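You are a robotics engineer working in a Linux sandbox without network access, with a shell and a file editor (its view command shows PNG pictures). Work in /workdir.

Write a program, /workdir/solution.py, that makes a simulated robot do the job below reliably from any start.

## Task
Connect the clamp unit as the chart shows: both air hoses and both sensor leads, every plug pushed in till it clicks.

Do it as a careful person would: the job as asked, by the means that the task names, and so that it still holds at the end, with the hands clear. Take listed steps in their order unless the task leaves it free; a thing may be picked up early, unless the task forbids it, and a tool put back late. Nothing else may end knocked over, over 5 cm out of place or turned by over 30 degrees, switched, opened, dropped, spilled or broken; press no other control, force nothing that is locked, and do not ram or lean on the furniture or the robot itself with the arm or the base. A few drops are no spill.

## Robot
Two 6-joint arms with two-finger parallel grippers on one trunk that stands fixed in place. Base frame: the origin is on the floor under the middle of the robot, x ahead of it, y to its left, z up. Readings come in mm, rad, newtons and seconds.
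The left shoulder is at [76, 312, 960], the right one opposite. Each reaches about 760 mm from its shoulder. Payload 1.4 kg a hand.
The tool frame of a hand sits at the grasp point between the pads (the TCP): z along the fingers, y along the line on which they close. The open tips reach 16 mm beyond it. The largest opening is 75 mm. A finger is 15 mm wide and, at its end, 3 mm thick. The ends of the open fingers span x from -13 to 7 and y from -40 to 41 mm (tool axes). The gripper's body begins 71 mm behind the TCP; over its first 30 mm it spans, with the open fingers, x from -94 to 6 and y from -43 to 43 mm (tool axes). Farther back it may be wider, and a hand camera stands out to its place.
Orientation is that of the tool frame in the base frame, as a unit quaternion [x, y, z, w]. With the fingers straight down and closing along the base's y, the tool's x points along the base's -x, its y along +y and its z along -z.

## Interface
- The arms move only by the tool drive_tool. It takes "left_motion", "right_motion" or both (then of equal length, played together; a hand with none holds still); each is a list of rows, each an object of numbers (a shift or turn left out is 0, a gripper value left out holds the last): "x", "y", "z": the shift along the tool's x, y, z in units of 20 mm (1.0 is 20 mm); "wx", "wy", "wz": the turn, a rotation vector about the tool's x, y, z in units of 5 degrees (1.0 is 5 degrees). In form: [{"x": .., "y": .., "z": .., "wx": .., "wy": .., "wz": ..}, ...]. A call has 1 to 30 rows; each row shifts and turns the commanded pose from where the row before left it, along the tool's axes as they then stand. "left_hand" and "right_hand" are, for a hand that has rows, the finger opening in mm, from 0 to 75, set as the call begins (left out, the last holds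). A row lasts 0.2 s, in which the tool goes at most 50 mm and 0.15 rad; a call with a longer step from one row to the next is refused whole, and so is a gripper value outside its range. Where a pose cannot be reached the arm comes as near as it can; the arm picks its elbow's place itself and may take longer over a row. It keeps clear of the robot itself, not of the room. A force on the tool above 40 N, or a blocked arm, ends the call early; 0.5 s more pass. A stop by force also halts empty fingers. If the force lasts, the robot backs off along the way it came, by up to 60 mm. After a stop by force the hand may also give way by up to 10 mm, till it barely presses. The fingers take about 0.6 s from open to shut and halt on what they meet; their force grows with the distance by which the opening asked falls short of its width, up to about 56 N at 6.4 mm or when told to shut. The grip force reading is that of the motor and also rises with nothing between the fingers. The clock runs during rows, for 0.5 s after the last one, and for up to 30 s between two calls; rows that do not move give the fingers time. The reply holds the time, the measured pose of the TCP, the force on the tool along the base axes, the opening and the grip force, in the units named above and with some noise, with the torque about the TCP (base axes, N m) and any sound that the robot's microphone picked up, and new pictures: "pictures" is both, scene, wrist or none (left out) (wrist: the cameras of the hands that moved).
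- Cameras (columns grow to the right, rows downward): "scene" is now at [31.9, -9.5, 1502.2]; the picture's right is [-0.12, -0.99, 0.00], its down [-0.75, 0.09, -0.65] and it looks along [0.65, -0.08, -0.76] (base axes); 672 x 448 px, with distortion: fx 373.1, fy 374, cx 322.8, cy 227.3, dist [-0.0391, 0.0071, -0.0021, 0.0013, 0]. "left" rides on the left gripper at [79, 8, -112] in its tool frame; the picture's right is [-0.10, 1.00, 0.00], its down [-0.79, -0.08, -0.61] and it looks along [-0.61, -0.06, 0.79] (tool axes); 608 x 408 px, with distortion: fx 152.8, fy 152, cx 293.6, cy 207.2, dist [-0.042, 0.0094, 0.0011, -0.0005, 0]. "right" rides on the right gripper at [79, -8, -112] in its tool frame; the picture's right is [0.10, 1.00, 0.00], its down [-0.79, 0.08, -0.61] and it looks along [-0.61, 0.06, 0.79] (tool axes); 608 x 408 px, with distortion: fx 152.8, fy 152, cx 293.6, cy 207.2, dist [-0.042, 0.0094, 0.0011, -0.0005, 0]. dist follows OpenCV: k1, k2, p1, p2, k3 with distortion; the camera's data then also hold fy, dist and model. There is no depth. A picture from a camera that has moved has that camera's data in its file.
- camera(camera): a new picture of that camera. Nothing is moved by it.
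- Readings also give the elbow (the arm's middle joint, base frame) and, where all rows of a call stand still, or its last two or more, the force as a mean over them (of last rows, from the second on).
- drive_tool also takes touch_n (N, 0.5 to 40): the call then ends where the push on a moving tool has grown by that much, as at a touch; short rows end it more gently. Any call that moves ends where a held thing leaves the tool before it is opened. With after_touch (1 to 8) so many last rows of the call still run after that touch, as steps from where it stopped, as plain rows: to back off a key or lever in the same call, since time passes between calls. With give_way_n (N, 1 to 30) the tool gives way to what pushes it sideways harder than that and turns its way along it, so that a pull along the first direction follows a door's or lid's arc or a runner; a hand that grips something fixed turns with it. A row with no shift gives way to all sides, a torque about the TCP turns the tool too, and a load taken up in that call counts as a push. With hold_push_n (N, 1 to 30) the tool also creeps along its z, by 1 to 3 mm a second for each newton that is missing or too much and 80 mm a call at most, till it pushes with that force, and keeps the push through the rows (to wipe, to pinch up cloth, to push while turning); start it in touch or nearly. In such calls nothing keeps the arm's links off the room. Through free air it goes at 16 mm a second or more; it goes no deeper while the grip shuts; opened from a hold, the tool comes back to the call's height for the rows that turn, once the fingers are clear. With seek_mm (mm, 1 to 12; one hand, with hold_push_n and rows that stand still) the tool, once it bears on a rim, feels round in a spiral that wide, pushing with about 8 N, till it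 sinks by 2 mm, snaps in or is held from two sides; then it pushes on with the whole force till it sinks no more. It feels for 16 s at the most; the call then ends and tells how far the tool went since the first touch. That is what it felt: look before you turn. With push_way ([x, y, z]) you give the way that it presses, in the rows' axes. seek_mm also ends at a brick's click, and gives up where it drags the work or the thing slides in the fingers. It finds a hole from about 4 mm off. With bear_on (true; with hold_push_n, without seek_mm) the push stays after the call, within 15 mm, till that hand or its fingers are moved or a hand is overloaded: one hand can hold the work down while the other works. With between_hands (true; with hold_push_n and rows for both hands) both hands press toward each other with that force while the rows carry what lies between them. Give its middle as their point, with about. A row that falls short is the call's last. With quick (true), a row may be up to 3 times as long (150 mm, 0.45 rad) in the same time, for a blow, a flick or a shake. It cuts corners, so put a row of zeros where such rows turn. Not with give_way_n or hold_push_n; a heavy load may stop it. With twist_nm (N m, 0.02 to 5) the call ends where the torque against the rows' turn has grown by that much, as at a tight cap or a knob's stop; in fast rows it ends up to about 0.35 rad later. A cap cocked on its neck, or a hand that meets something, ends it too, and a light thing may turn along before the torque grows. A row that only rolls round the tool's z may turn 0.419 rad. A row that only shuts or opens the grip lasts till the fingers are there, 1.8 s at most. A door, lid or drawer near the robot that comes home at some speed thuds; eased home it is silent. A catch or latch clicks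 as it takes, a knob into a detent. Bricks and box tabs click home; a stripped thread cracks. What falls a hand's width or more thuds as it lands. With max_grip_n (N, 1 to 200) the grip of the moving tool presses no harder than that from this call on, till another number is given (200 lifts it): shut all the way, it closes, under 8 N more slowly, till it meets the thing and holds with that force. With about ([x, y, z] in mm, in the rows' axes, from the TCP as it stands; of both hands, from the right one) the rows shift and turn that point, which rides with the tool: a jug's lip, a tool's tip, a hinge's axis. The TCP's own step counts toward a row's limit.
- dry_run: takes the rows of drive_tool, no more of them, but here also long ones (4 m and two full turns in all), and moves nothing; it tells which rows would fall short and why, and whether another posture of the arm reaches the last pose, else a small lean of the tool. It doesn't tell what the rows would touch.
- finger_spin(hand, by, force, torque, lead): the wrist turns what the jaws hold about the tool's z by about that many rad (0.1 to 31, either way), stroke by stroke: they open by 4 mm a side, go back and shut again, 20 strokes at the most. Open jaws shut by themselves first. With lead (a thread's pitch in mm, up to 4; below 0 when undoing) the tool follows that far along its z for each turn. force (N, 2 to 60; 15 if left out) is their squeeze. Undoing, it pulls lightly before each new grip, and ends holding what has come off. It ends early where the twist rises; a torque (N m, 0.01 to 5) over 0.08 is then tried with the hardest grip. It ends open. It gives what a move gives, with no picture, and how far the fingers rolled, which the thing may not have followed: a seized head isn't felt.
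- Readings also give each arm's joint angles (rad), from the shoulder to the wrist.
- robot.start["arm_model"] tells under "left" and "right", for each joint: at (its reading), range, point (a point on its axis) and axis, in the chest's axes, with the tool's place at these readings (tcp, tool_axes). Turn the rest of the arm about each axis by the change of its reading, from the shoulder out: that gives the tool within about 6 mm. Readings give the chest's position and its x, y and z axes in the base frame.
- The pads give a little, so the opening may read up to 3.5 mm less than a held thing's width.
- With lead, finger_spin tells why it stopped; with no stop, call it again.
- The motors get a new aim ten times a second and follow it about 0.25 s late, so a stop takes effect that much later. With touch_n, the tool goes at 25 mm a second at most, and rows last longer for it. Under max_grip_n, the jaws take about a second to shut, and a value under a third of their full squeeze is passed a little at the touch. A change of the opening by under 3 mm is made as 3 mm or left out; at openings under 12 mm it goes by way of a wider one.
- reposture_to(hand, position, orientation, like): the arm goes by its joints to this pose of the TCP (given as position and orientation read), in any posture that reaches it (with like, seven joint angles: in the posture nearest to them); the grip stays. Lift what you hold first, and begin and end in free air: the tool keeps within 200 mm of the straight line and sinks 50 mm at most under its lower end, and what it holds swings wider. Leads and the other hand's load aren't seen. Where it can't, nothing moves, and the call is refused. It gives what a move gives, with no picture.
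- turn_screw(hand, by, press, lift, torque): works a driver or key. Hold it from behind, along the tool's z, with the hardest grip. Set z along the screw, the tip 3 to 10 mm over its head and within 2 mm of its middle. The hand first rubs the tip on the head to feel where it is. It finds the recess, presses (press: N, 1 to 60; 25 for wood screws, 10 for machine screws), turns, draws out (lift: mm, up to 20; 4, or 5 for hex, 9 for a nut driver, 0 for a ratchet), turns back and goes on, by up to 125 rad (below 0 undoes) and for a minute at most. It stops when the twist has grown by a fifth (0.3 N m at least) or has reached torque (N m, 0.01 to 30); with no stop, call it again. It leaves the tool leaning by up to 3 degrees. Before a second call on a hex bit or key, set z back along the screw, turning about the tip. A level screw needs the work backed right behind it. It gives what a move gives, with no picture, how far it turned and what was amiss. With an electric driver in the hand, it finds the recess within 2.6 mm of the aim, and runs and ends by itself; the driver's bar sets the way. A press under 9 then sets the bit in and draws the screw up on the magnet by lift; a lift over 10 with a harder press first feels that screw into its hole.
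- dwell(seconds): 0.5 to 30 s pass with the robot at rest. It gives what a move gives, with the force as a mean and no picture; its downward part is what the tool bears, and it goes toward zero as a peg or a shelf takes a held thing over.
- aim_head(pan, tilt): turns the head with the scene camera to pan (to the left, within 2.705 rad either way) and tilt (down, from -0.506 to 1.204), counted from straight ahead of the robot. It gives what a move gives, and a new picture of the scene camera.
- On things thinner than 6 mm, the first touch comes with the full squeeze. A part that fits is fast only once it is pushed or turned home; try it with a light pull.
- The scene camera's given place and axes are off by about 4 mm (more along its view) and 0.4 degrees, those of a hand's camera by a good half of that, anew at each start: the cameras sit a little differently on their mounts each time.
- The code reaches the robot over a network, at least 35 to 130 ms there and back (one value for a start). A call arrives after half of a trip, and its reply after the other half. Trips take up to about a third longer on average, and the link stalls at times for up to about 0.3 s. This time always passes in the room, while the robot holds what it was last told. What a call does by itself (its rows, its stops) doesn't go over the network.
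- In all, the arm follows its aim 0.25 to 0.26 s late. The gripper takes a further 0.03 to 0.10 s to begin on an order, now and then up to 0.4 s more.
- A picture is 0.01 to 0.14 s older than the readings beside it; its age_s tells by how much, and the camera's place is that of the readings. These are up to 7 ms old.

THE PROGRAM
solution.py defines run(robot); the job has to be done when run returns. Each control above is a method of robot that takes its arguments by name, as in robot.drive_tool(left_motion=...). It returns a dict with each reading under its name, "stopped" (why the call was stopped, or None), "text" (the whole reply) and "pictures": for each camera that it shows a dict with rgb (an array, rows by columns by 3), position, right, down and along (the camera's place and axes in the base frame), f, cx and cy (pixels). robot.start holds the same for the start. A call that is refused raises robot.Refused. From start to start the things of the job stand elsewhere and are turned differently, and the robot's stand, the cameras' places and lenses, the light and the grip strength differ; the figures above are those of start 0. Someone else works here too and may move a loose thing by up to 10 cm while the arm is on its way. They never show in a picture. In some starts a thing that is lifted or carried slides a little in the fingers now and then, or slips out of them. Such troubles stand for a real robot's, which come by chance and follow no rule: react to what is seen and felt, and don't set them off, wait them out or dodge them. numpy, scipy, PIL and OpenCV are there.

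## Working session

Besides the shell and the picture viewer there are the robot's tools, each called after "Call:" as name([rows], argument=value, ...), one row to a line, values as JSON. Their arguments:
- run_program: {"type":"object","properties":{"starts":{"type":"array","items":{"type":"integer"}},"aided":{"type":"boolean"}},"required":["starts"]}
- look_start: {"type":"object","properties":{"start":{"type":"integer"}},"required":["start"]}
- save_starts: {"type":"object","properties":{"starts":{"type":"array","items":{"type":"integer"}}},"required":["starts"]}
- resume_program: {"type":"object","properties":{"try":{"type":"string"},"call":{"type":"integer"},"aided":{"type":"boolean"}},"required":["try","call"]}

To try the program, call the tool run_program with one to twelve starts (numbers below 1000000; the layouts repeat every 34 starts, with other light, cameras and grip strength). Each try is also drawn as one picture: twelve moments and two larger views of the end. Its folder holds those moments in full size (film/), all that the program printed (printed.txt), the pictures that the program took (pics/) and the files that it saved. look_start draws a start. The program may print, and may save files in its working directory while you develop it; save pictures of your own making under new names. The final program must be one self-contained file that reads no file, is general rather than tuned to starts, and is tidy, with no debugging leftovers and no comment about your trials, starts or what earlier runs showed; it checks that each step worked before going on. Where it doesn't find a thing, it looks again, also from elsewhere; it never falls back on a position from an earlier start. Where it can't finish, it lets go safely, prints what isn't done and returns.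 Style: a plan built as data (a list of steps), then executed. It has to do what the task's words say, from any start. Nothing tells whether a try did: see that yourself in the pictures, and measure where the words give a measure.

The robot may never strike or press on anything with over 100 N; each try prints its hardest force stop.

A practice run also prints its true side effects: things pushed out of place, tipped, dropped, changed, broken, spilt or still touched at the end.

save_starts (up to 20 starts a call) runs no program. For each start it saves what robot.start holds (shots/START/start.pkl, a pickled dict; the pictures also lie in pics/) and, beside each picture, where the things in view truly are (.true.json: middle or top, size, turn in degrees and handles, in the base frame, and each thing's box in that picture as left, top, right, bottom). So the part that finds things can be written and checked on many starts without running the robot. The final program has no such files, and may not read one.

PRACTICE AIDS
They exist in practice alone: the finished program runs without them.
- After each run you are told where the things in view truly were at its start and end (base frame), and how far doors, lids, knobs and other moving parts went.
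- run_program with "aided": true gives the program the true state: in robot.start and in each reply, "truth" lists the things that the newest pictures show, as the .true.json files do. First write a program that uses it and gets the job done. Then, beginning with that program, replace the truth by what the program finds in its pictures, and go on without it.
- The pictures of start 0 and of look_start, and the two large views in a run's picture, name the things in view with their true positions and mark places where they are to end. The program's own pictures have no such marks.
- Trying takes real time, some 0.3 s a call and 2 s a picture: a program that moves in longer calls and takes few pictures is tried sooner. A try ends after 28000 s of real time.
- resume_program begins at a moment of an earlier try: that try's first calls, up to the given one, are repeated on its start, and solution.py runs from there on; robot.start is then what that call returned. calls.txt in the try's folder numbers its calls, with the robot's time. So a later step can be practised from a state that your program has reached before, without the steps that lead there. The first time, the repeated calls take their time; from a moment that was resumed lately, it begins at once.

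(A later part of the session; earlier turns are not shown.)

```bash
cd /workdir && cat src/p5_plan.py
```

```text
# ---------------------------------------------------------------- choosing grips and places

Grip = namedtuple("Grip", "arm backward lean skew")
OPENING = 35.0
HOVER = 65.0
FINGER_HEEL = np.array([5.5, 0.0, 16.0])  # what meets the bench first
FINGER_SLICES = [(16, -8.5, 2), (5, -14.5, 4), (-4, -21, 5.5), (-13, -27, 7.5), (-22, -33, 11), (-30, -38, 14),
                 (-40, -45, 18), (-50, -52, 22), (-60, -62, 26), (-72, -94, 26)]  # z, the least x, the thickness
BACK_WALL = (200, 330, -800, 800, 0, 900)
LOOP_DEPTH = 170.0  # how far the bend of a lead that lies in a U is behind its plugs
LOOP_WIDTH = 90.0
PLUG_ENDS = np.array([(TIP, 0, 0), (-24, 0, 0)])
TURNING_Y = 405.0
LEANS = {False: (28, 35, 42), True: (14, 21, 28, 35, 42)}  # degrees, forward and backward; the first is the best
DRAW = 80.0  # how much shorter a straight lead gets from side to side as one end is bent to its socket


def socket_at(name):
    return np.array(SOCKETS[name][0], float)


def before_socket(name, depth):
    """The pose of a plug whose tip is that deep in the socket."""
    return pose(socket_at(name) + (depth - TIP) * EX)


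def hand_for(plug, grip, height=0.0):
    """The hand's pose with its fingers round a lying plug, or that much higher."""
    heading = heading_of(plug[:3, 0]) + np.pi * grip.backward + grip.skew
    rotation = attitude(heading, grip.lean)
    place = plug[:3, 3] - 6 * grip.backward * plug[:3, 0] - rotation @ FINGER_TIP
    place[2] = plug[2, 3] - PLUG_RADIUS - (rotation @ FINGER_HEEL)[2] + height
    return pose(place, rotation)


def hand_points(mount):
    """Points all over the hand, its fingers open round a plug."""
    finger = np.array([(x, OPENING / 2 + y, z) for z, front, thick in FINGER_SLICES
                       for x in np.linspace(front, 6.5, 4) for y in (0, thick)])
    palm = np.stack(np.meshgrid(np.linspace(-94, 6, 5), np.linspace(-43, 43, 5), (-71, -100, -140)), -1)
    camera = mount[:3, 3] + np.stack(np.meshgrid(*[(-17, 0, 17)] * 3), -1)
    return np.vstack([finger, finger * MIRROR, palm.reshape(-1, 3), camera.reshape(-1, 3)])


def obstacles(taken):
    """Boxes round the unit, the chart, the wall and the plugs in the sockets that are taken."""
    plugs = [(-70, 0, y - 7, y + 7, z - 12, z + 7) for _, y, z in map(socket_at, taken)]
    return np.vstack([BOXES, CHART, BACK_WALL, *plugs])


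def clearance(points, boxes):
    points = np.asarray(points, float)[:, None]
    return norm(np.maximum(np.maximum(boxes[:, 0::2] - points, points - boxes[:, 1::2]), 0)).min()


def grip_cost(plug, grip, boxes):
    """How awkward the grip is: infinite where the hand cannot get there."""
    free = clearance(carry(hand_for(plug, grip), hand_points(grip.arm.mount)), boxes)
    if free < 4:
        return np.inf
    room = min(grip.arm.solve(hand_for(plug, grip, height))[1] for height in (0, HOVER))
    if room < 0.05:
        return np.inf
    return ((grip.lean / DEG - LEANS[grip.backward][0]) / (8 + 12 * grip.backward) + abs(grip.skew) / (6 * DEG)
            + max(0, 16 - free) ** 2 / 16 + max(0, 0.2 - room) * 15)


def grips(arms, backward):
    return [Grip(arm, backward, lean * DEG, skew * DEG)
            for arm in arms for lean in LEANS[backward] for skew in (0, -9, 9, -18, 18, -27, 27)]


def cheapest(options):
    return min(options, key=lambda option: option[0])


def best_grip(plug, socket, arms, boxes):
    """The cost and the grip with which the plug can be taken and put into the socket."""
    best = (np.inf, None)
    for grip in grips(arms, False):
        if abs(grip.skew) / (6 * DEG) < best[0]:
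            room = grip.arm.solve(hand_for(before_socket(socket, PIN_LENGTH), grip._replace(skew=0)))[1]
            cost = grip_cost(plug, grip, boxes) + max(0, 0.3 - room) * 15 if room > 0.06 else np.inf
            best = cheapest([best, (cost, grip)])
    return best


def in_loop(plug, partner):
    """Whether the two plugs lie side by side, the lead between them in a U."""
    return partner is not None and plug[:3, 0] @ partner[:3, 0] > -0.2 and norm(plug[:3, 3] - partner[:3, 3]) < 220


def partner_side(plug, partner):
    return np.sign(carry(inverse(plug), partner[:3, 3])[1])


def other_socket(lead, socket):
    return next(name for name in lead.sockets if name != socket)


def socket_cost(lead, plug, partner, socket):
    """Of a lead with both ends loose, how bad it is to begin by putting this plug into that socket."""
    y, other = socket_at(socket)[1], socket_at(other_socket(lead, socket))[1]
    if in_loop(plug, partner):
        # With the left plug in the left socket, its partner comes down clear of the other leads.
        return 0 if partner_side(plug, partner) < 0 and y > other else 25
    middle = partner[1, 3] if partner is not None else plug[1, 3] - 100 * plug[1, 0]
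    return 4 * (abs(y) > abs(other)) if (other - y) * (middle - plug[1, 3]) > 0 else 30


def held_at(x, y, z, heading):
    return pose((x, y, z), turn(heading * EZ))


def route(lead, plug, partner, socket, taken):
    """The poses through which a plug goes from the bench to its socket, and those back to the bench."""
    (x, y, _), heading = plug[:3, 3], heading_of(plug[:3, 0])
    front, other = before_socket(socket, -24), other_socket(lead, socket)
    x1, y1, z1 = front[:3, 3]
    first = other not in taken

    def passes(*ys):
        return any(min(ys) - 30 < socket_at(name)[1] < max(ys) + 30 for name in taken)

    if in_loop(plug, partner) and first:
        high = 220 if passes(y, socket_at(other)[1]) else 100
        there = [held_at(x, y, 70, heading), held_at(min(x, -30), max(y, -TURNING_Y), min(high, 120), 0),
                 held_at(x1, max(y, -TURNING_Y), high, 0), held_at(x1, y1, high, 0)]
        return there + [front], [held_at(-80, y1, z1, 0), held_at(-80, y1, 20, 0)]
    if first and abs(np.sin(heading)) > 0.7 and x < -15:
        # The lead is drawn along the unit past the socket and bent on the way back,
        # so that its far end stays where it is and is not swung over the bench's edge.
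        side = np.sign(heading)
        z = 85 if passes(y, y1, y1 + side * DRAW) else z1
        bend = [held_at(-43, y1 + side * DRAW * (1 - max(0, (angle - 20) / 70) ** 1.5), z, side * (90 - angle) * DEG)
                for angle in range(0, 91, 15)]
        return [held_at(x, y, z, heading), *bend], [*bend[::-1], held_at(-60, bend[0][1, 3], 20, side * np.pi / 2)]
    z = 150 if x > -15 and abs(y) < 340 else 95
    there = [held_at(x, y, z, heading), held_at(x1, y1, z, 0)]
    if x > -15 and abs(y) >= 340:
        there.insert(1, held_at(-40, y, z, heading))
    return there + [front], [front, *there[::-1], held_at(x, y, 20, heading)]


def places_round(plug, arm, outline, bend, boxes):
    """Places near a plug, with their costs, at which it would lie well for the arm to take it forward."""
    for x in np.arange(-120, 121, 20):
        for y in plug[1, 3] + np.arange(-140, 141, 20):
            bearing = heading_of((x, y, 0) - arm.shoulder)
            for angle in np.array([-100, -90, -80, -55, 55, 80, 90, 100]) * DEG:
                place = lying_at((x, y), bearing + angle)
                if on_bench(carry(place, outline), 40).all() and on_bench(carry(place, bend), -30).all():
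                    free = clearance(carry(place, np.vstack([outline, bend])), boxes)
                    swing = abs(wrap(bearing + angle - heading_of(plug[:3, 0])))
                    if free > 25:
                        yield norm(place[:3, 3] - plug[:3, 3]) / 100 + swing / 2 + max(0, 50 - free) / 20, place


def places_for_one(plug, arm, boxes, seats):
    """Places for a single plug. With its other end in a socket, it stays only where it points away from that."""
    for cost, place in places_round(plug, arm, PLUG_ENDS, PLUG_ENDS, boxes):
        for name in seats:
            away = place[:3, 3] - (-110, socket_at(name)[1], 0)
            cost += 2 * abs(wrap(heading_of(away) - heading_of(place[:3, 0]))) + abs(norm(away) - 150) / 40
        yield cost, place, place


def places_for_loop(lead, plug, partner, arm, boxes):
    """Places for one plug of a U, each with its cost and with the left plug, which is to be taken then."""
    side = partner_side(plug, partner) * LOOP_WIDTH * EY
    outline = np.vstack([PLUG_ENDS + share * side for share in (0, 1, 1.4)])
    depths = (70, 120, LOOP_DEPTH) if lead.air else (70, 110)
    bend = np.array([share * side - depth * EX for depth in depths for share in (0, 1)])
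    for cost, place in places_round(plug, arm, outline, bend, boxes):
        cost += (place[1, 0] * arm.side > 0) + 2 * (side[1] > 0)
        if not lead.air:
            # A soft lead is not turned as a whole: its partner must be left behind, on the far side.
            cost += max(0, place[0, 3] + 70 - partner[0, 3]) / 10 + 30 * ((place[:3, :3] @ side)[0] < 0)
        yield cost, place, place @ pose(np.maximum(side, 0))
    if abs(plug[0, 3]) > 60:  # it may first be fetched, unturned, to where there is reach and room
        yield 6.0, lying_at((0, arm.side * 430 + side[1] / 2), np.pi), None


def best_move(plug, places, arms, boxes, server=None):
    """The cost, the grip and the place with which the plug is best laid at one of the places.

    Each place comes with its cost and with the plug, if any, that the server is to take afterward.
    """
    takes = {}
    for grip in grips(arms, True) + grips(arms, False):
        square = grip._replace(skew=0)
        takes[square] = cheapest([takes.get(square, (np.inf, None)), (grip_cost(plug, grip, boxes), grip)])
    best = (np.inf, None, None)
    for cost, place, following in sorted(places, key=lambda option: option[0])[:300]:
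        if cost + cheapest(takes.values())[0] >= best[0]:
            break
        if following is not None:
            cost += grip_cost(following, grips([server], False)[0], boxes)
        for square, (more, grip) in takes.items():
            if cost + more < best[0]:
                best = cheapest([best, (cost + more + grip_cost(place, square, boxes), grip, place)])
    return best


def best_turn(lead, plug, partner, arms, taken):
    """The cost, the grip and the place with which a plug can be laid down so as to be taken forward."""
    boxes, server = obstacles(taken), arms[int(socket_at(lead.sockets[1])[1] < 0)]
    if in_loop(plug, partner):
        places = places_for_loop(lead, plug, partner, server, boxes)
    else:
        places = places_for_one(plug, server, boxes, [name for name in lead.sockets if name in taken])
    return best_move(plug, places, arms, boxes, server)


def turning_route(plug, place):
    """The plug is turned well inside the bench's side edge, for its partner swings round it."""
    (x, y, _), heading = place[:3, 3], heading_of(place[:3, 0])
    inside = max(abs(plug[1, 3]), TURNING_Y)
    return [held_at(*plug[:2, 3], 110, heading_of(plug[:3, 0])), held_at(x, np.clip(y, -inside, inside), 110, heading),
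            held_at(x, y, 110, heading), held_at(x, y, 21, heading)]


def crosses(plugs, others):
    """Whether the cable behind one of the plugs passes over or under the straight lead with the other plugs."""
    def apart(a, b, points):
        return np.prod(np.cross(b - a, points - a)[:, 2]) < 0

    ends = np.array([carry(other, (TIP + 5) * EX) for other in others] + [carry(other, -400 * EX) for other in others])[:2]
    legs = [carry(plug, np.outer((0, -130), EX)) for plug in plugs]
    return len(others) > 0 and any(apart(*ends, leg) and apart(*leg, ends) for leg in legs)


def lifting_route(hand, place):
    """The hand's poses that lift a U clear by its inner plug, and trail the other plug to beside the place."""
    (x, y, _), (x1, y1, _) = hand[:3, 3], place[:3, 3]
    out = np.sign(y1)
    return [nudged(hand, np.r_[0, 0, 60, 0, 0, 0])] + [pose(point, attitude(0, lean * DEG)) for point, lean in (
        ((x + 30, y, 200), 35), ((x + 80, y + 30 * out, 330), 50),
        ((x1 - 50, y1 + 70 * out, 310), 55), ((x1 + 30, y1 + 40 * out, 220), 62))]
```

```bash
cd /workdir && cat src/p4_arm.py
```

```text
# ---------------------------------------------------------------- the arms

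FINGERS_DOWN = np.diag([-1.0, 1.0, -1.0])
JOINTS = [0, 1, 3, 4, 5, 6]  # of the seven readings, those that move
FINGER_TIP = np.array([0.0, 0.0, 16.0])
ROW_MM, ROW_RAD = 20.0, 5 * DEG
ELBOW_BEND = 0.45  # the least
STIFFNESS = np.array([180, 270, 275, 13.3, 13.9, 12]) * 1000  # of the joints, N mm per rad
# A finger's outline as the hand's camera sees it, from the far edge of its pad round the tip.
FINGER = np.array([(-38.3, 0.5, -30), (-14.5, 0.3, 5), (0, 0, 16.2), (6.7, 1.9, 16.1), (6.3, 7.4, -13.1), (6.7, 22.4, -50)])
FINGER_ROOT = np.array([(-55, 0, -55), (6.5, 0, -13), (6.5, 0, -60), (6.5, 30, -60), (6.5, 30, -75)])
PALM = np.array([(x, y, z) for x in (0, -90) for y in (-42, 42) for z in (-62, -200)], float)
MIRROR = np.array([1, -1, 1])


class Trouble(Exception):
    """A step did not work."""


class DeadEnd(Trouble):
    """A step did not work, and would not work if it were tried again at once."""


def attitude(heading, lean):
    """The hand with its camera behind it as seen along the heading, the fingers leant forward."""
    return turn(heading * EZ) @ turn(-lean * EY) @ FINGERS_DOWN


def hand_heading(m):
    return heading_of(np.cross(m[:3, 1], EZ))


def row_between(start, end):
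    shift = start[:3, :3].T @ (end[:3, 3] - start[:3, 3]) / ROW_MM
    twist = turn_vector(start[:3, :3].T @ end[:3, :3]) / ROW_RAD
    return dict(zip(("x", "y", "z", "wx", "wy", "wz"), map(float, np.r_[shift, twist])))


def camera_mount(view, mount, opening):
    """The camera's place on the hand, corrected by where its picture shows the fingers."""
    view.rgb /= np.percentile(view.rgb[150:260, 220:380].reshape(-1, 3), 75, axis=0)
    shares = np.linspace(0.15, 0.85, 6)[:, None]
    points = np.vstack([a + shares * (b - a) for a, b in zip(FINGER, FINGER[1:])]) + opening / 2 * EY
    tangents = np.repeat(unit_vector(np.diff(FINGER, axis=0)), len(shares), axis=0)
    points, tangents = np.vstack([points, points * MIRROR]), np.vstack([tangents, -tangents * MIRROR])
    sides = np.tile([[0.15] * 3, [0.9] * 3], (len(points), 1, 1))
    shift = np.zeros(3)
    for span in (8, 6, 4, 3, 2, 2):
        pixels = view.project(points - shift, mount)
        normals = unit_vector(view.project(points - shift + tangents, mount) - pixels)[:, ::-1] * [1, -1]
        found, score = edge_peaks(*edge_scores(view, pixels, normals, sides, span))
        rates = np.stack([((view.project(points - shift - e, mount) - pixels) * normals).sum(1) for e in np.eye(3)], 1)
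        weight = (score > 0.3) * score / (1 + (2.5 * found / span) ** 2) / 0.3 ** 2
        shift += np.linalg.solve(rates.T @ (rates * weight[:, None]) + np.eye(3) / 4, rates.T @ (weight * found) - shift / 4)
    return nudged(mount, np.r_[shift, 0, 0, 0])


class ReadingError:
    """How far the hand truly is from where it is read: a smooth function of the joint angles,
    learnt from the pictures of the unit by a Kalman filter over random waves."""

    WAVES = 120
    SIZE = np.array([6, 6, 6, 2.2 * DEG, 2.2 * DEG, 2.2 * DEG])
    ROUGHNESS = spread(1.0, 0.3)

    def __init__(self):
        rng = np.random.default_rng(0)
        self.rates = rng.normal(size=(self.WAVES // 2, 6)) / [1.2, 2.0, 2.5, 2.0, 1.5, 2.5]
        self.weights = np.zeros(6 * self.WAVES)
        self.doubt = np.eye(6 * self.WAVES)

    def basis(self, joints):
        phase = self.rates @ joints
        return np.kron(np.diag(self.SIZE), np.r_[np.cos(phase), np.sin(phase)] / np.sqrt(self.WAVES / 2))

    def at(self, joints):
        return self.basis(joints) @ self.weights

    def doubt_at(self, joints):
        basis = self.basis(joints)
        return basis @ self.doubt @ basis.T + self.ROUGHNESS

    def learn(self, joints, error, doubt):
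        before = self.doubt_at(joints)
        gain = self.doubt @ self.basis(joints).T @ np.linalg.inv(before)
        self.weights += gain @ (error - self.at(joints))
        self.doubt -= gain @ (before - doubt) @ gain.T


class Arm:
    """One arm. Its poses are in the frame that set_frame names, at first the base frame."""

    def __init__(self, robot, name):
        self.robot, self.name = robot, name
        self.side = 1 if name == "left" else -1
        self.reply = robot.start
        model = robot.start["arm_model"][name]
        self.axes = unit_vector(np.array(model["axis"])[JOINTS])
        self.pivots, self.zero, self.limits = (np.array(model[k])[JOINTS] for k in ("point", "at", "range"))
        u, _, v = np.linalg.svd(np.array(model["tool_axes"]).T)
        self.tool = pose(model["tcp"], u @ v)
        self.frame = np.eye(4)
        view = View(robot.start["pictures"][name])
        self.mount = camera_mount(view, inverse(self.read) @ view.given, self.reading("width"))
        self.chest = pose(robot.start["chest position"], np.array(robot.start["chest axes"]).T)
        self.command = self.read
        self.error = ReadingError()
        self.clicked = False

    def set_frame(self, frame):
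        change = inverse(frame) @ inverse(self.frame)
        self.frame, self.chest, self.command = inverse(frame), change @ self.chest, change @ self.command

    def reading(self, what):
        return self.reply[f"{self.name}_{what}"]

    @property
    def joints(self):
        return np.array(self.reading("joint angles"))[JOINTS]

    @property
    def read(self):
        return self.frame @ pose(self.reading("position"), Rotation.from_quat(self.reading("orientation")).as_matrix())

    @property
    def where(self):
        """The best guess at the hand's true pose."""
        return nudged(self.read, self.error.at(self.joints))

    @property
    def force(self):
        return self.frame[:3, :3] @ (self.reply.get(f"{self.name}_mean force") or self.reading("contact_force"))

    @property
    def shoulder(self):
        return carry(self.chest, self.pivots[0])

    def forward(self, joints):
        """The hand's pose at these joint angles, and its rates of change with them."""
        m, axes, pivots = self.chest, [], []
        for axis, pivot, rotation in zip(self.axes, self.pivots, turn(self.axes * (joints - self.zero)[:, None])):
            axes.append(m[:3, :3] @ axis)
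            pivots.append(carry(m, pivot))
            m = m @ pose(pivot - rotation @ pivot, rotation)
        m = m @ self.tool
        return m, np.vstack([np.cross(axes, m[:3, 3] - pivots).T, np.transpose(axes)])

    def solve(self, target):
        """The joint angles that reach the pose, and how far in rad they stay from their limits."""
        bearing = heading_of(target[:3, 3] - self.shoulder)
        joints = np.array([-self.side * bearing, 0.4, 1.9, 0.5, np.pi / 2,
                           self.side * wrap(hand_heading(target) - bearing)])
        for _ in range(25):
            m, rates = self.forward(joints)
            miss = gap(m, target)
            if norm(miss[:3]) < 0.05 and norm(miss[3:]) < 0.001:
                return joints, float(min((joints - self.limits[:, 0]).min(), (self.limits[:, 1] - joints).min(),
                                         (joints[2] - ELBOW_BEND) / 2))
            step = np.linalg.lstsq(rates, miss, rcond=None)[0]
            joints = joints + step / max(1.0, np.abs(step).max() / 0.4)
        return joints, -1.0

    def within_reach(self, poses):
        """The poses of a path, each moved as far as it takes to keep the joints off their ends."""
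        low, high = self.limits[:, 0] + 0.04, self.limits[:, 1] - 0.04
        low[2] = ELBOW_BEND
        weights = np.array([1, 1, 1, 150, 150, 150])
        joints, reached = self.joints, []
        for target in poses:
            for _ in range(10):
                m, rates = self.forward(joints)
                rates, miss = rates * weights[:, None], gap(m, target) * weights
                wanted = joints + np.linalg.lstsq(rates, miss, rcond=0.001)[0]
                step, free = np.clip(wanted, low, high) - joints, (wanted > low) & (wanted < high)
                step[free] += np.linalg.lstsq(rates[:, free], miss - rates @ step, rcond=0.001)[0]
                joints = np.clip(joints + step / max(1.0, np.abs(step).max() / 0.2), low, high)
                if np.abs(step).max() < 0.001:
                    break
            m = self.forward(joints)[0]
            reached.append(target if norm(gap(m, target) * weights) < 0.3 else m)
        return reached

    def reading_for(self, target):
        """What the readings will show when the hand is truly at the target."""
        joints, room = self.solve(target)
        return nudged(target, -self.error.at(joints if room > -1 else self.joints))

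    def path(self, start, end, stride):
        """Poses from start to end, turning the way round that the wrist allows."""
        headings = []
        for m in (start, end):
            bearing = heading_of(m[:3, 3] - self.shoulder)
            headings.append(bearing + wrap(hand_heading(m) - bearing))
        swing = (headings[1] - headings[0]) * EZ
        rest = turn_vector(start[:3, :3].T @ turn(-swing) @ end[:3, :3])
        shift = end[:3, 3] - start[:3, 3]
        count = int(max(norm(shift) / stride, (norm(swing) + norm(rest)) / min(0.1 + stride / 1000, stride / 200))) + 1
        return [pose(start[:3, 3] + t * shift, turn(t * swing) @ start[:3, :3] @ turn(t * rest))
                for t in np.arange(1, count + 1) / count]

    def drive(self, rows, opening=None, **options):
        options[f"{self.name}_motion"] = rows
        if opening is not None:
            options[f"{self.name}_hand"] = float(opening)
        try:
            self.reply = self.robot.drive_tool(**options)
        except self.robot.Refused as refusal:
            raise Trouble(f"the {self.name} arm: {refusal}") from refusal
        self.clicked = self.clicked or "snap" in self.reply["text"] or "click" in self.reply["text"]

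    def follow(self, aims, stride=35, settle=1, opening=None, picture=False, **options):
        """Commands the hand through poses given as readings. Tells whether it ended at a touch."""
        poses = [self.command]
        for aim in aims:
            poses += self.path(poses[-1], aim, stride)
        if stride > 10:
            wanted, poses = self.within_reach(poses[1:]), poses[:1]
            for aim in wanted:
                poses += self.path(poses[-1], aim, 49)
        poses += poses[-1:] * settle
        while len(poses) > 1:
            part = poses[:31]
            if picture and len(poses) <= 31:
                options["pictures"] = "wrist"
            self.drive([row_between(a, b) for a, b in zip(part, part[1:])], opening, **options)
            stopped = self.reply["stopped"]
            if stopped and "as much as was asked" in stopped:
                way = unit_vector(part[-1][:3, 3] - part[0][:3, 3])
                self.command = nudged(part[-1], np.r_[way * (way @ gap(part[-1], self.read)[:3]), 0, 0, 0])
                return True
            short = re.search(r"out of reach.*?row (\d+).*?short by ([\d.]+) mm", self.reply["text"])
            if stopped or (short and float(short[2]) > 2):
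                self.command = self.read
                raise Trouble(f"the {self.name} arm: {stopped or 'out of reach'}")
            poses = poses[max(1, int(short[1])) if short else len(part) - 1:]
            self.command = poses[0]
        return False

    def move(self, *targets, **options):
        return self.follow([self.reading_for(target) for target in targets], **options)

    def shift(self, step, **options):
        return self.follow([nudged(self.command, np.r_[step, np.zeros(6 - len(step))])], **options)

    def grip(self, opening, picture=False):
        self.follow([], settle=4, opening=opening, picture=picture)

    def press(self, force, tip, rotation):
        """One step toward pushing along x with this force at the tip, and with none sideways,
        while the hand's readings keep the rotation."""
        rates, lever = self.forward(self.joints)[1], self.read[:3, :3] @ tip
        more = np.clip((force * EX + self.force) * [0.8, 0.7, 0.7], [-15, -3, -3], [4.5, 3, 3])
        twist = 0.7 * turn_vector(rotation @ self.read[:3, :3].T)
        give = rates @ (rates.T @ np.r_[more, np.cross(lever, more)] / STIFFNESS)
        self.shift(np.r_[-np.cross(twist, lever), twist] + give, stride=6, settle=3)

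    def look(self):
        """A new picture from the hand's camera, its pose corrected by the unit where that shows."""
        picture = self.reply.get("pictures", {}).get(self.name)
        if picture is None:
            picture = self.robot.camera(camera=self.name)["pictures"][self.name]
        view = View(picture)
        half = self.reading("width") / 2 * EY
        for part in (FINGER[:5] + half, np.vstack([FINGER[[0, 4, 5]], FINGER_ROOT]) + half):
            view.hide(part, self.mount, 1)
            view.hide(part * MIRROR, self.mount, 1)
        view.hide(PALM, self.mount, 3)
        view.pose = self.where @ self.mount
        lever = np.eye(6)
        lever[:3, 3:] = np.cross(view.pose[:3, 3] - self.where[:3, 3], np.eye(3))
        view.doubt = lever @ self.error.doubt_at(self.joints) @ lever.T
        balance(view, view.pose)
        reach = np.clip(3.5 * view.focal[0] * np.sqrt(view.doubt[3:, 3:].diagonal().max()), 4.5, 20)
        camera, doubt, share = fit_camera(view, view.pose, view.doubt, reach)
        view.anchored = share > 0.5
        view.share = share  # DEV
        if view.anchored:
            view.pose, view.doubt = camera, doubt
            back = np.linalg.inv(lever)
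            self.error.learn(self.joints, gap(self.read, camera @ inverse(self.mount)), back @ doubt @ back.T)
        view.hand = view.pose @ inverse(self.mount)
        return view
```

```bash
cd /workdir && cat src/p1_geometry.py src/p2_unit.py
```

```text
"""Connects the clamp unit: two air hoses and two sensor leads, each plug pushed in till it clicks.

Lengths are in mm and angles in rad. Poses are 4 x 4 matrices.
"""
import re
from collections import namedtuple

import cv2
import numpy as np
from scipy.ndimage import map_coordinates
from scipy.spatial.transform import Rotation

BENCH_Z = 740.0
DEG = np.pi / 180
EX, EY, EZ = np.eye(3)


# ---------------------------------------------------------------- geometry

def turn(vector):
    return Rotation.from_rotvec(vector).as_matrix()


def turn_vector(rotation):
    return Rotation.from_matrix(rotation).as_rotvec()


def pose(position=(0, 0, 0), rotation=np.eye(3)):
    m = np.eye(4)
    m[:3, :3], m[:3, 3] = rotation, position
    return m


def inverse(m):
    return pose(-m[:3, :3].T @ m[:3, 3], m[:3, :3].T)


def carry(m, points):
    return np.asarray(points, float) @ m[:3, :3].T + m[:3, 3]


def nudged(m, step):
    """The pose shifted by step[:3] and turned about its own origin by step[3:], in outer axes."""
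    return pose(m[:3, 3] + step[:3], turn(step[3:]) @ m[:3, :3])


def gap(start, end):
    """The step that nudges start into end."""
    return np.r_[end[:3, 3] - start[:3, 3], turn_vector(end[:3, :3] @ start[:3, :3].T)]


def norm(v):
    return np.linalg.norm(v, axis=-1)


def unit_vector(v):
    return v / np.maximum(norm(v), 1e-9)[..., None]


def wrap(angle):
    return (angle + np.pi) % (2 * np.pi) - np.pi


def level(heading):
    return np.array([np.cos(heading), np.sin(heading), 0.0])


def heading_of(v):
    return float(np.arctan2(v[1], v[0]))


class View:
    """A picture with its lens and the camera's pose, which a fit may later correct."""

    def __init__(self, picture):
        self.rgb = cv2.GaussianBlur(picture["rgb"].astype(np.float32), (0, 0), 0.6)
        self.size = np.array(self.rgb.shape[1::-1])
        self.focal = np.array([picture["f"], picture.get("fy", picture["f"])])
        self.centre = np.array([picture["cx"], picture["cy"]])
        self.dist = np.asarray(picture.get("dist", np.zeros(5)), float)
        u, _, v = np.linalg.svd(np.array([picture["right"], picture["down"], picture["along"]]).T)
        self.given = pose(picture["position"], u @ v)
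        self.pose = self.given
        self.hidden = np.zeros(self.rgb.shape[:2], np.uint8)
        self.stained = {}

    def distort(self, xy):
        k1, k2, p1, p2, k3 = self.dist
        x, y = xy[..., 0], xy[..., 1]
        r = np.minimum(x * x + y * y, 7)
        g = 1 + r * (k1 + r * (k2 + r * k3))
        return np.stack([x * g + 2 * p1 * x * y + p2 * (r + 2 * x * x),
                         y * g + p1 * (r + 2 * y * y) + 2 * p2 * x * y], -1)

    def project(self, points, camera=None):
        camera = self.pose if camera is None else camera
        local = (points - camera[:3, 3]) @ camera[:3, :3]
        xy = np.clip(local[..., :2] / np.maximum(local[..., 2:], 1.0), -8, 8)
        return self.distort(xy) * self.focal + self.centre

    def rays(self, pixels, camera=None):
        camera = self.pose if camera is None else camera
        target = (pixels - self.centre) / self.focal
        xy = target.copy()
        for _ in range(8):
            xy += target - self.distort(xy)
        return np.concatenate([xy, np.ones_like(xy[..., :1])], -1) @ camera[:3, :3].T

    def colours(self, pixels, image=None):
        image = self.rgb if image is None else image
        at = [pixels[..., 1], pixels[..., 0]]
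        return np.stack([map_coordinates(image[..., c], at, order=1, mode="nearest")
                         for c in range(image.shape[2])], -1)

    def stains(self, lead, distance):
        if lead not in self.stained:
            self.stained[lead] = stains(self, lead, distance)
        return self.stained[lead]

    def shows(self, pixels):
        inside = ((pixels > 2) & (pixels < self.size - 3)).all(-1)
        at = np.clip(np.rint(pixels), 0, self.size - 1).astype(int)
        return inside & (self.hidden[at[..., 1], at[..., 0]] == 0)

    def hide(self, points, camera, margin=2):
        """Marks the outline of a convex body as hidden."""
        mask = np.zeros_like(self.hidden)
        cv2.fillConvexPoly(mask, cv2.convexHull(np.rint(self.project(points, camera)).astype(np.int32)), 1)
        self.hidden |= cv2.dilate(mask, np.ones((2 * margin + 1,) * 2, np.uint8))


# ---------------------------------------------------------------- the clamp unit
# Its frame: x into the sockets from the plate's front edge, y to the left from the plate's
# middle, z up from the bench. Colours are in per cent of the bench's colour.

LABEL = (68, 66, 60)
PARTS = [  # x, y and z ranges; the colour of the front; the colour of the top
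    ((0, 105, -324.7, 324.7, 0, 11), (46, 45, 47), (56, 55, 56)),
    ((6.6, 71.4, 200.5, 299.4, 12.5, 86), (80, 79, 78), (72, 72, 76)),
    ((17.3, 62, 209.3, 291.2, 85.5, 105.5), (22, 33, 53), (46, 71, 113)),
    ((6.5, 53, 118, 151.8, 11.8, 83.4), (20, 19, 19), (48, 48, 49)),
    ((6.5, 53, 42.8, 76.7, 11.8, 83.4), (20, 19, 19), (48, 48, 49)),
    ((15.4, 56, -42.5, 39.5, 12.5, 98.8), (36, 36, 34), (79, 77, 78)),
    ((6.1, 14.7, -31.5, 11.5, 30.2, 83.6), (62, 61, 32), (95, 93, 50)),
    ((6.5, 53, -131.2, -84.1, 11.8, 91.6), (17, 16, 16), (26, 25, 25)),
    ((22.8, 46.4, -133.3, -6.4, 105.1, 120.8), (56, 29, 14), (123, 72, 45)),
    ((6.1, 41.6, -300.4, -159.6, 11, 82.7), (63, 54, 18), (138, 117, 30)),
    ((6, 6.5, 117.6, 152.3, 64.8, 80.7), LABEL, LABEL),
    ((6, 6.5, 42.4, 77.4, 64.8, 80.7), LABEL, LABEL),
    ((5.6, 6.1, -29.5, 9.4, 65.2, 80.2), LABEL, LABEL),
    ((6, 6.5, -122.8, -87.4, 64.8, 81.2), LABEL, LABEL),
    ((5.6, 6.1, -202.3, -167.7, 64.7, 82.6), LABEL, LABEL),
    ((5.6, 6.1, -247.3, -212.7, 64.7, 82.6), LABEL, LABEL),
    ((5.6, 6.1, -292.3, -257.7, 64.7, 82.6), LABEL, LABEL),
]
AIR_PORT = (3.95, (24, 24, 24), (66, 53, 30))  # the hole's radius and colour, the ring's colour
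SENSOR_PORT = (5.05, (24, 24, 24), (75, 75, 73))
SOCKETS = {
    "2": ((1.5, 275, 49.7), AIR_PORT),
    "4": ((1.5, 225, 49.7), AIR_PORT),
    "SHUT": ((1.5, 135, 49.7), AIR_PORT),
    "OPEN": ((1.5, 60, 49.7), AIR_PORT),
    "SWITCH": ((1.5, -10, 49.7), SENSOR_PORT),
    "PART": ((1.5, -105, 49.7), SENSOR_PORT),
    "X1": ((1.5, -185, 49.7), SENSOR_PORT),
    "X2": ((1.5, -230, 49.7), SENSOR_PORT),
    "X3": ((1.5, -275, 49.7), SENSOR_PORT),
}
BOXES = np.array([part[0] for part in PARTS], float)
FACE_COLOURS = np.array([[front, np.multiply(front, 0.85), top] for _, front, top in PARTS]
                        + [[(95, 95, 95)] * 3]) / 100


def box_edges():
    """Points along the edges of the unit's parts, with the edges' directions."""
    points, tangents = [], []
    for box in BOXES.reshape(-1, 3, 2):
        for axis in range(3):
            length = box[axis, 1] - box[axis, 0]
            if length < 8:
                continue
            count = max(1, int((length - 6) / (6 if length < 200 else 10)))
            a, b = [k for k in range(3) if k != axis]
            for i in range(1 if box[0, 1] - box[0, 0] < 1 else 2):
                for j in range(2):
                    p = np.zeros((count, 3))
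                    p[:, axis] = box[axis, 0] + 3 + (np.arange(count) + 0.5) / count * (length - 6)
                    p[:, a], p[:, b] = box[a, i], box[b, j]
                    points.append(p)
                    tangents.append(np.tile(np.eye(3)[axis], (count, 1)))
    return np.vstack(points), np.vstack(tangents)


def hole_edges():
    """Points round the sockets' holes, their tangents, and the colours within and without."""
    angles = np.arange(12) * np.pi / 6
    outward = np.c_[0 * angles, np.cos(angles), np.sin(angles)]
    points = np.vstack([centre + port[0] * outward for centre, port in SOCKETS.values()])
    colours = np.repeat([port[1:] for _, port in SOCKETS.values()], len(angles), axis=0) / 100
    return points, np.tile(np.cross(EX, outward), (len(SOCKETS), 1)), colours


BOX_EDGES, HOLE_EDGES = box_edges(), hole_edges()


def cast(origin, rays):
    """For each ray: the part that it meets (-1 for none), the face's axis and the ray's multiple."""
    rays = np.where(np.abs(rays) < 1e-9, 1e-9, rays)[:, None]
    low, high = (BOXES[:, 0::2] - origin) / rays, (BOXES[:, 1::2] - origin) / rays
    entries = np.minimum(low, high)
    near = entries.max(2)
    near = np.where((near < np.maximum(low, high).min(2)) & (near > 0), near, np.inf)
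    part, row = near.argmin(1), np.arange(len(rays))
    return np.where(np.isfinite(near[row, part]), part, -1), entries[row, part].argmax(1), near[row, part]


def in_sight(origin, points):
    return cast(origin, points - origin)[2] > 1 - 1.5 / norm(points - origin)


def unit_edges(view, camera):
    """The edges that the camera should see: points, normals in the picture, colours on both sides."""
    points = np.vstack([BOX_EDGES[0], HOLE_EDGES[0]])
    tangents = np.vstack([BOX_EDGES[1], HOLE_EDGES[1]])
    pixels = view.project(points, camera)
    along = view.project(points + tangents, camera) - pixels
    normals = unit_vector(along)[:, ::-1] * [1, -1]
    sides = []
    for side in (-1.5, 1.5):
        part, axis, _ = cast(camera[:3, 3], view.rays(pixels + side * normals, camera))
        sides.append(FACE_COLOURS[part, axis])
    sides = np.stack(sides, 1)
    holes = np.arange(len(points)) >= len(BOX_EDGES[0])
    sides[holes] = HOLE_EDGES[2]
    keep = (view.shows(pixels) & in_sight(camera[:3, 3], points) & (norm(along) > 0.12)
            & ((points - camera[:3, 3]) @ camera[:3, 2] > 40) & (norm(sides[:, 1] - sides[:, 0]) > 0.25))
    return points[keep], normals[keep], sides[keep], holes[keep]


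def edge_scores(view, pixels, normals, sides, reach):
    """How much each place along each normal looks like the edge that is expected there."""
    offsets = np.arange(-reach - 1.5, reach + 1.75, 0.5)
    line = pixels[:, None] + offsets[:, None] * normals[:, None]
    beside = (normals[:, ::-1] * [0.7, -0.7])[:, None]
    seen = (view.colours(line + beside) + view.colours(line - beside)) / 2
    step = sides[:, 1] - sides[:, 0]
    contrast = norm(step)[:, None]
    tone = np.einsum("nsc,nc->ns", seen, step) / contrast ** 2
    slope = tone[:, 5:-1] - tone[:, 1:-5]
    misfit = (norm(seen[:, :-6] - sides[:, :1]) + norm(seen[:, 6:] - sides[:, 1:])) / (contrast + 0.3)
    score = np.clip(slope, 0, 0.7) / 0.7 * np.exp(-0.5 * (misfit / 0.8) ** 2)
    return offsets[3:-3], score * view.shows(line[:, 3:-3]), slope


def edge_peaks(offsets, score, slope):
    """The best edge along each normal, to a fraction of a pixel, and its score."""
    middle = slope[:, 1:-1]
    peaks = (middle >= slope[:, :-2]) & (middle >= slope[:, 2:])
    ranked = peaks * score[:, 1:-1] * np.exp(-0.5 * (offsets[1:-1] / offsets[-1]) ** 2)
    row, best = np.arange(len(score)), ranked.argmax(1) + 1
    a, b, c = slope[row, best - 1], slope[row, best], slope[row, best + 1]
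    shift = np.clip(0.5 * (a - c) / np.minimum(a - 2 * b + c, -1e-6), -0.5, 0.5)
    return offsets[best] + 0.5 * shift, score[row, best] * peaks[row, best - 1]


def balance(view, camera):
    """Scales the picture's colours so that the bench in front of the unit is white 1."""
    grid = np.stack(np.meshgrid(np.arange(-130, -20, 10), np.arange(-400, 401, 15), 0), -1).reshape(-1, 3)
    pixels = view.project(grid, camera)
    seen = view.shows(pixels) & ((grid - camera[:3, 3]) @ camera[:3, 2] > 40)
    colours = view.colours(pixels[seen]) if seen.sum() > 20 else view.rgb[:len(view.rgb) // 3].reshape(-1, 3)
    light = colours.sum(1)
    view.rgb /= np.median(colours[light >= np.percentile(light, 35)], 0)


def best_shift(view, camera, reach):
    """The camera turned so that the unit's edges, shifted as a whole, fall on those in the picture."""
    points, normals, sides, _ = unit_edges(view, camera)
    if len(points) < 30:
        return camera
    pixels = view.project(points, camera)
    offsets, score, _ = edge_scores(view, pixels, normals, sides, 1.5 * reach)
    score = cv2.dilate(score.astype(np.float32), np.ones((1, 5), np.uint8))
    arms = points - camera[:3, 3]
    rates = np.stack([((view.project(points - np.cross(axis, arms) * 0.01, camera) - pixels) * normals).sum(1) * 100
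                      for axis in camera[:3, :3].T], 1)
    across = np.arange(-reach, reach + 0.1, 1.5) / view.focal[0]
    turns = np.stack(np.meshgrid(across, across, across[::2]), -1).reshape(-1, 3)
    index = np.clip(np.rint((turns @ rates.T - offsets[0]) * 2).astype(int), 0, len(offsets) - 1)
    total = score[np.arange(len(points)), index].sum(1)
    return nudged(camera, np.r_[0, 0, 0, camera[:3, :3] @ turns[total.argmax()]])


def fit_camera(view, guess, doubt, reach):
    """Finds the camera's pose in the unit's frame from the unit's edges.

    doubt is the covariance of the guess. Gives the pose, its covariance and the share of the
    expected edges that were found.
    """
    camera = best_shift(view, guess, reach) if reach > 4 else guess
    prior = np.linalg.inv(doubt)
    probes = np.diag([0.1, 0.1, 0.1, 0.001, 0.001, 0.001])
    for span, slack in ((5, 2.0), (4, 1.2), (3, 0.8), (2.5, 0.5), (2.5, 0.4)):
        points, normals, sides, holes = unit_edges(view, camera)
        if len(points) < 30:
            return guess, doubt, 0.0
        pixels = view.project(points, camera)
        found, score = edge_peaks(*edge_scores(view, pixels, normals, sides, span))
        rates = np.stack([((view.project(points, nudged(camera, p)) - pixels) * normals).sum(1) / p.sum()
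                          for p in probes], 1)
        step = np.zeros(6)
        for _ in range(6):
            miss = found - rates @ step
            weight = (score > 0.15) * score * (1 + 2 * holes) / (1 + (miss / slack) ** 2) ** 2
            information = rates.T @ (rates * weight[:, None]) + prior
            step = np.linalg.solve(information, rates.T @ (weight * found) + prior @ gap(camera, guess))
        camera = nudged(camera, step)
    return camera, np.linalg.inv(information), float(np.mean((score > 0.15) & (np.abs(miss) < 0.8)))


def spread(mm, degrees):
    return np.diag([mm ** 2] * 3 + [(degrees * DEG) ** 2] * 3)


def rough_unit(view):
    """The unit's pose in the base frame from the colours of its parts in a head picture."""
    rgb = view.rgb / np.median(view.rgb.reshape(-1, 3), 0)
    tint = rgb / (rgb.sum(2, keepdims=True) + 0.15)
    tint -= tint.mean(2, keepdims=True)
    points, tints = [], []
    for (x0, x1, y0, y1, _, z1), _, top in PARTS:
        if np.ptp(top) > 60:
            grid = np.stack(np.meshgrid(np.linspace(x0 + 5, x1 - 5, 3), np.linspace(y0 + 5, y1 - 5, 7), z1), -1)
            points.append(grid.reshape(-1, 3))
            tints += [unit_vector(np.subtract(top, np.mean(top)))] * len(points[-1])
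    points = np.vstack(points)
    places = np.stack(np.meshgrid(np.arange(300, 760, 8), np.arange(-320, 320, 8), BENCH_Z), -1).reshape(-1, 3)
    best = (-1.0, None)
    for yaw in np.arange(-30, 30.1, 2) * DEG:
        pixels = view.project(places[:, None] + points @ turn(yaw * EZ).T)
        at = np.clip(np.rint(pixels), 0, view.size - 1).astype(int)
        match = np.einsum("pnc,nc->pn", tint[at[..., 1], at[..., 0]], tints).clip(-0.15, 0.15).mean(1)
        if match.max() > best[0]:
            best = (match.max(), pose(places[match.argmax()], turn(yaw * EZ)))
    return best[1]


def find_unit(view):
    """The unit's pose in the base frame, or None. The view's pose goes into the unit's frame."""
    unit = rough_unit(view)
    camera = inverse(unit) @ view.given
    balance(view, camera)
    camera, _, share = fit_camera(view, camera, spread(30, 2), 6)
    if share < 0.4:
        return None
    centre = view.given @ inverse(camera)
    yaw = heading_of(centre[:3, 0])
    eye = view.given[:3, 3]
    place = eye + (centre[:3, 3] - eye) * (BENCH_Z - eye[2]) / (centre[2, 3] - eye[2])
    unit = pose(place, turn(yaw * EZ))
    view.pose = fit_camera(view, inverse(unit) @ view.given, spread(5, 0.5), 3)[0]
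    return unit
```

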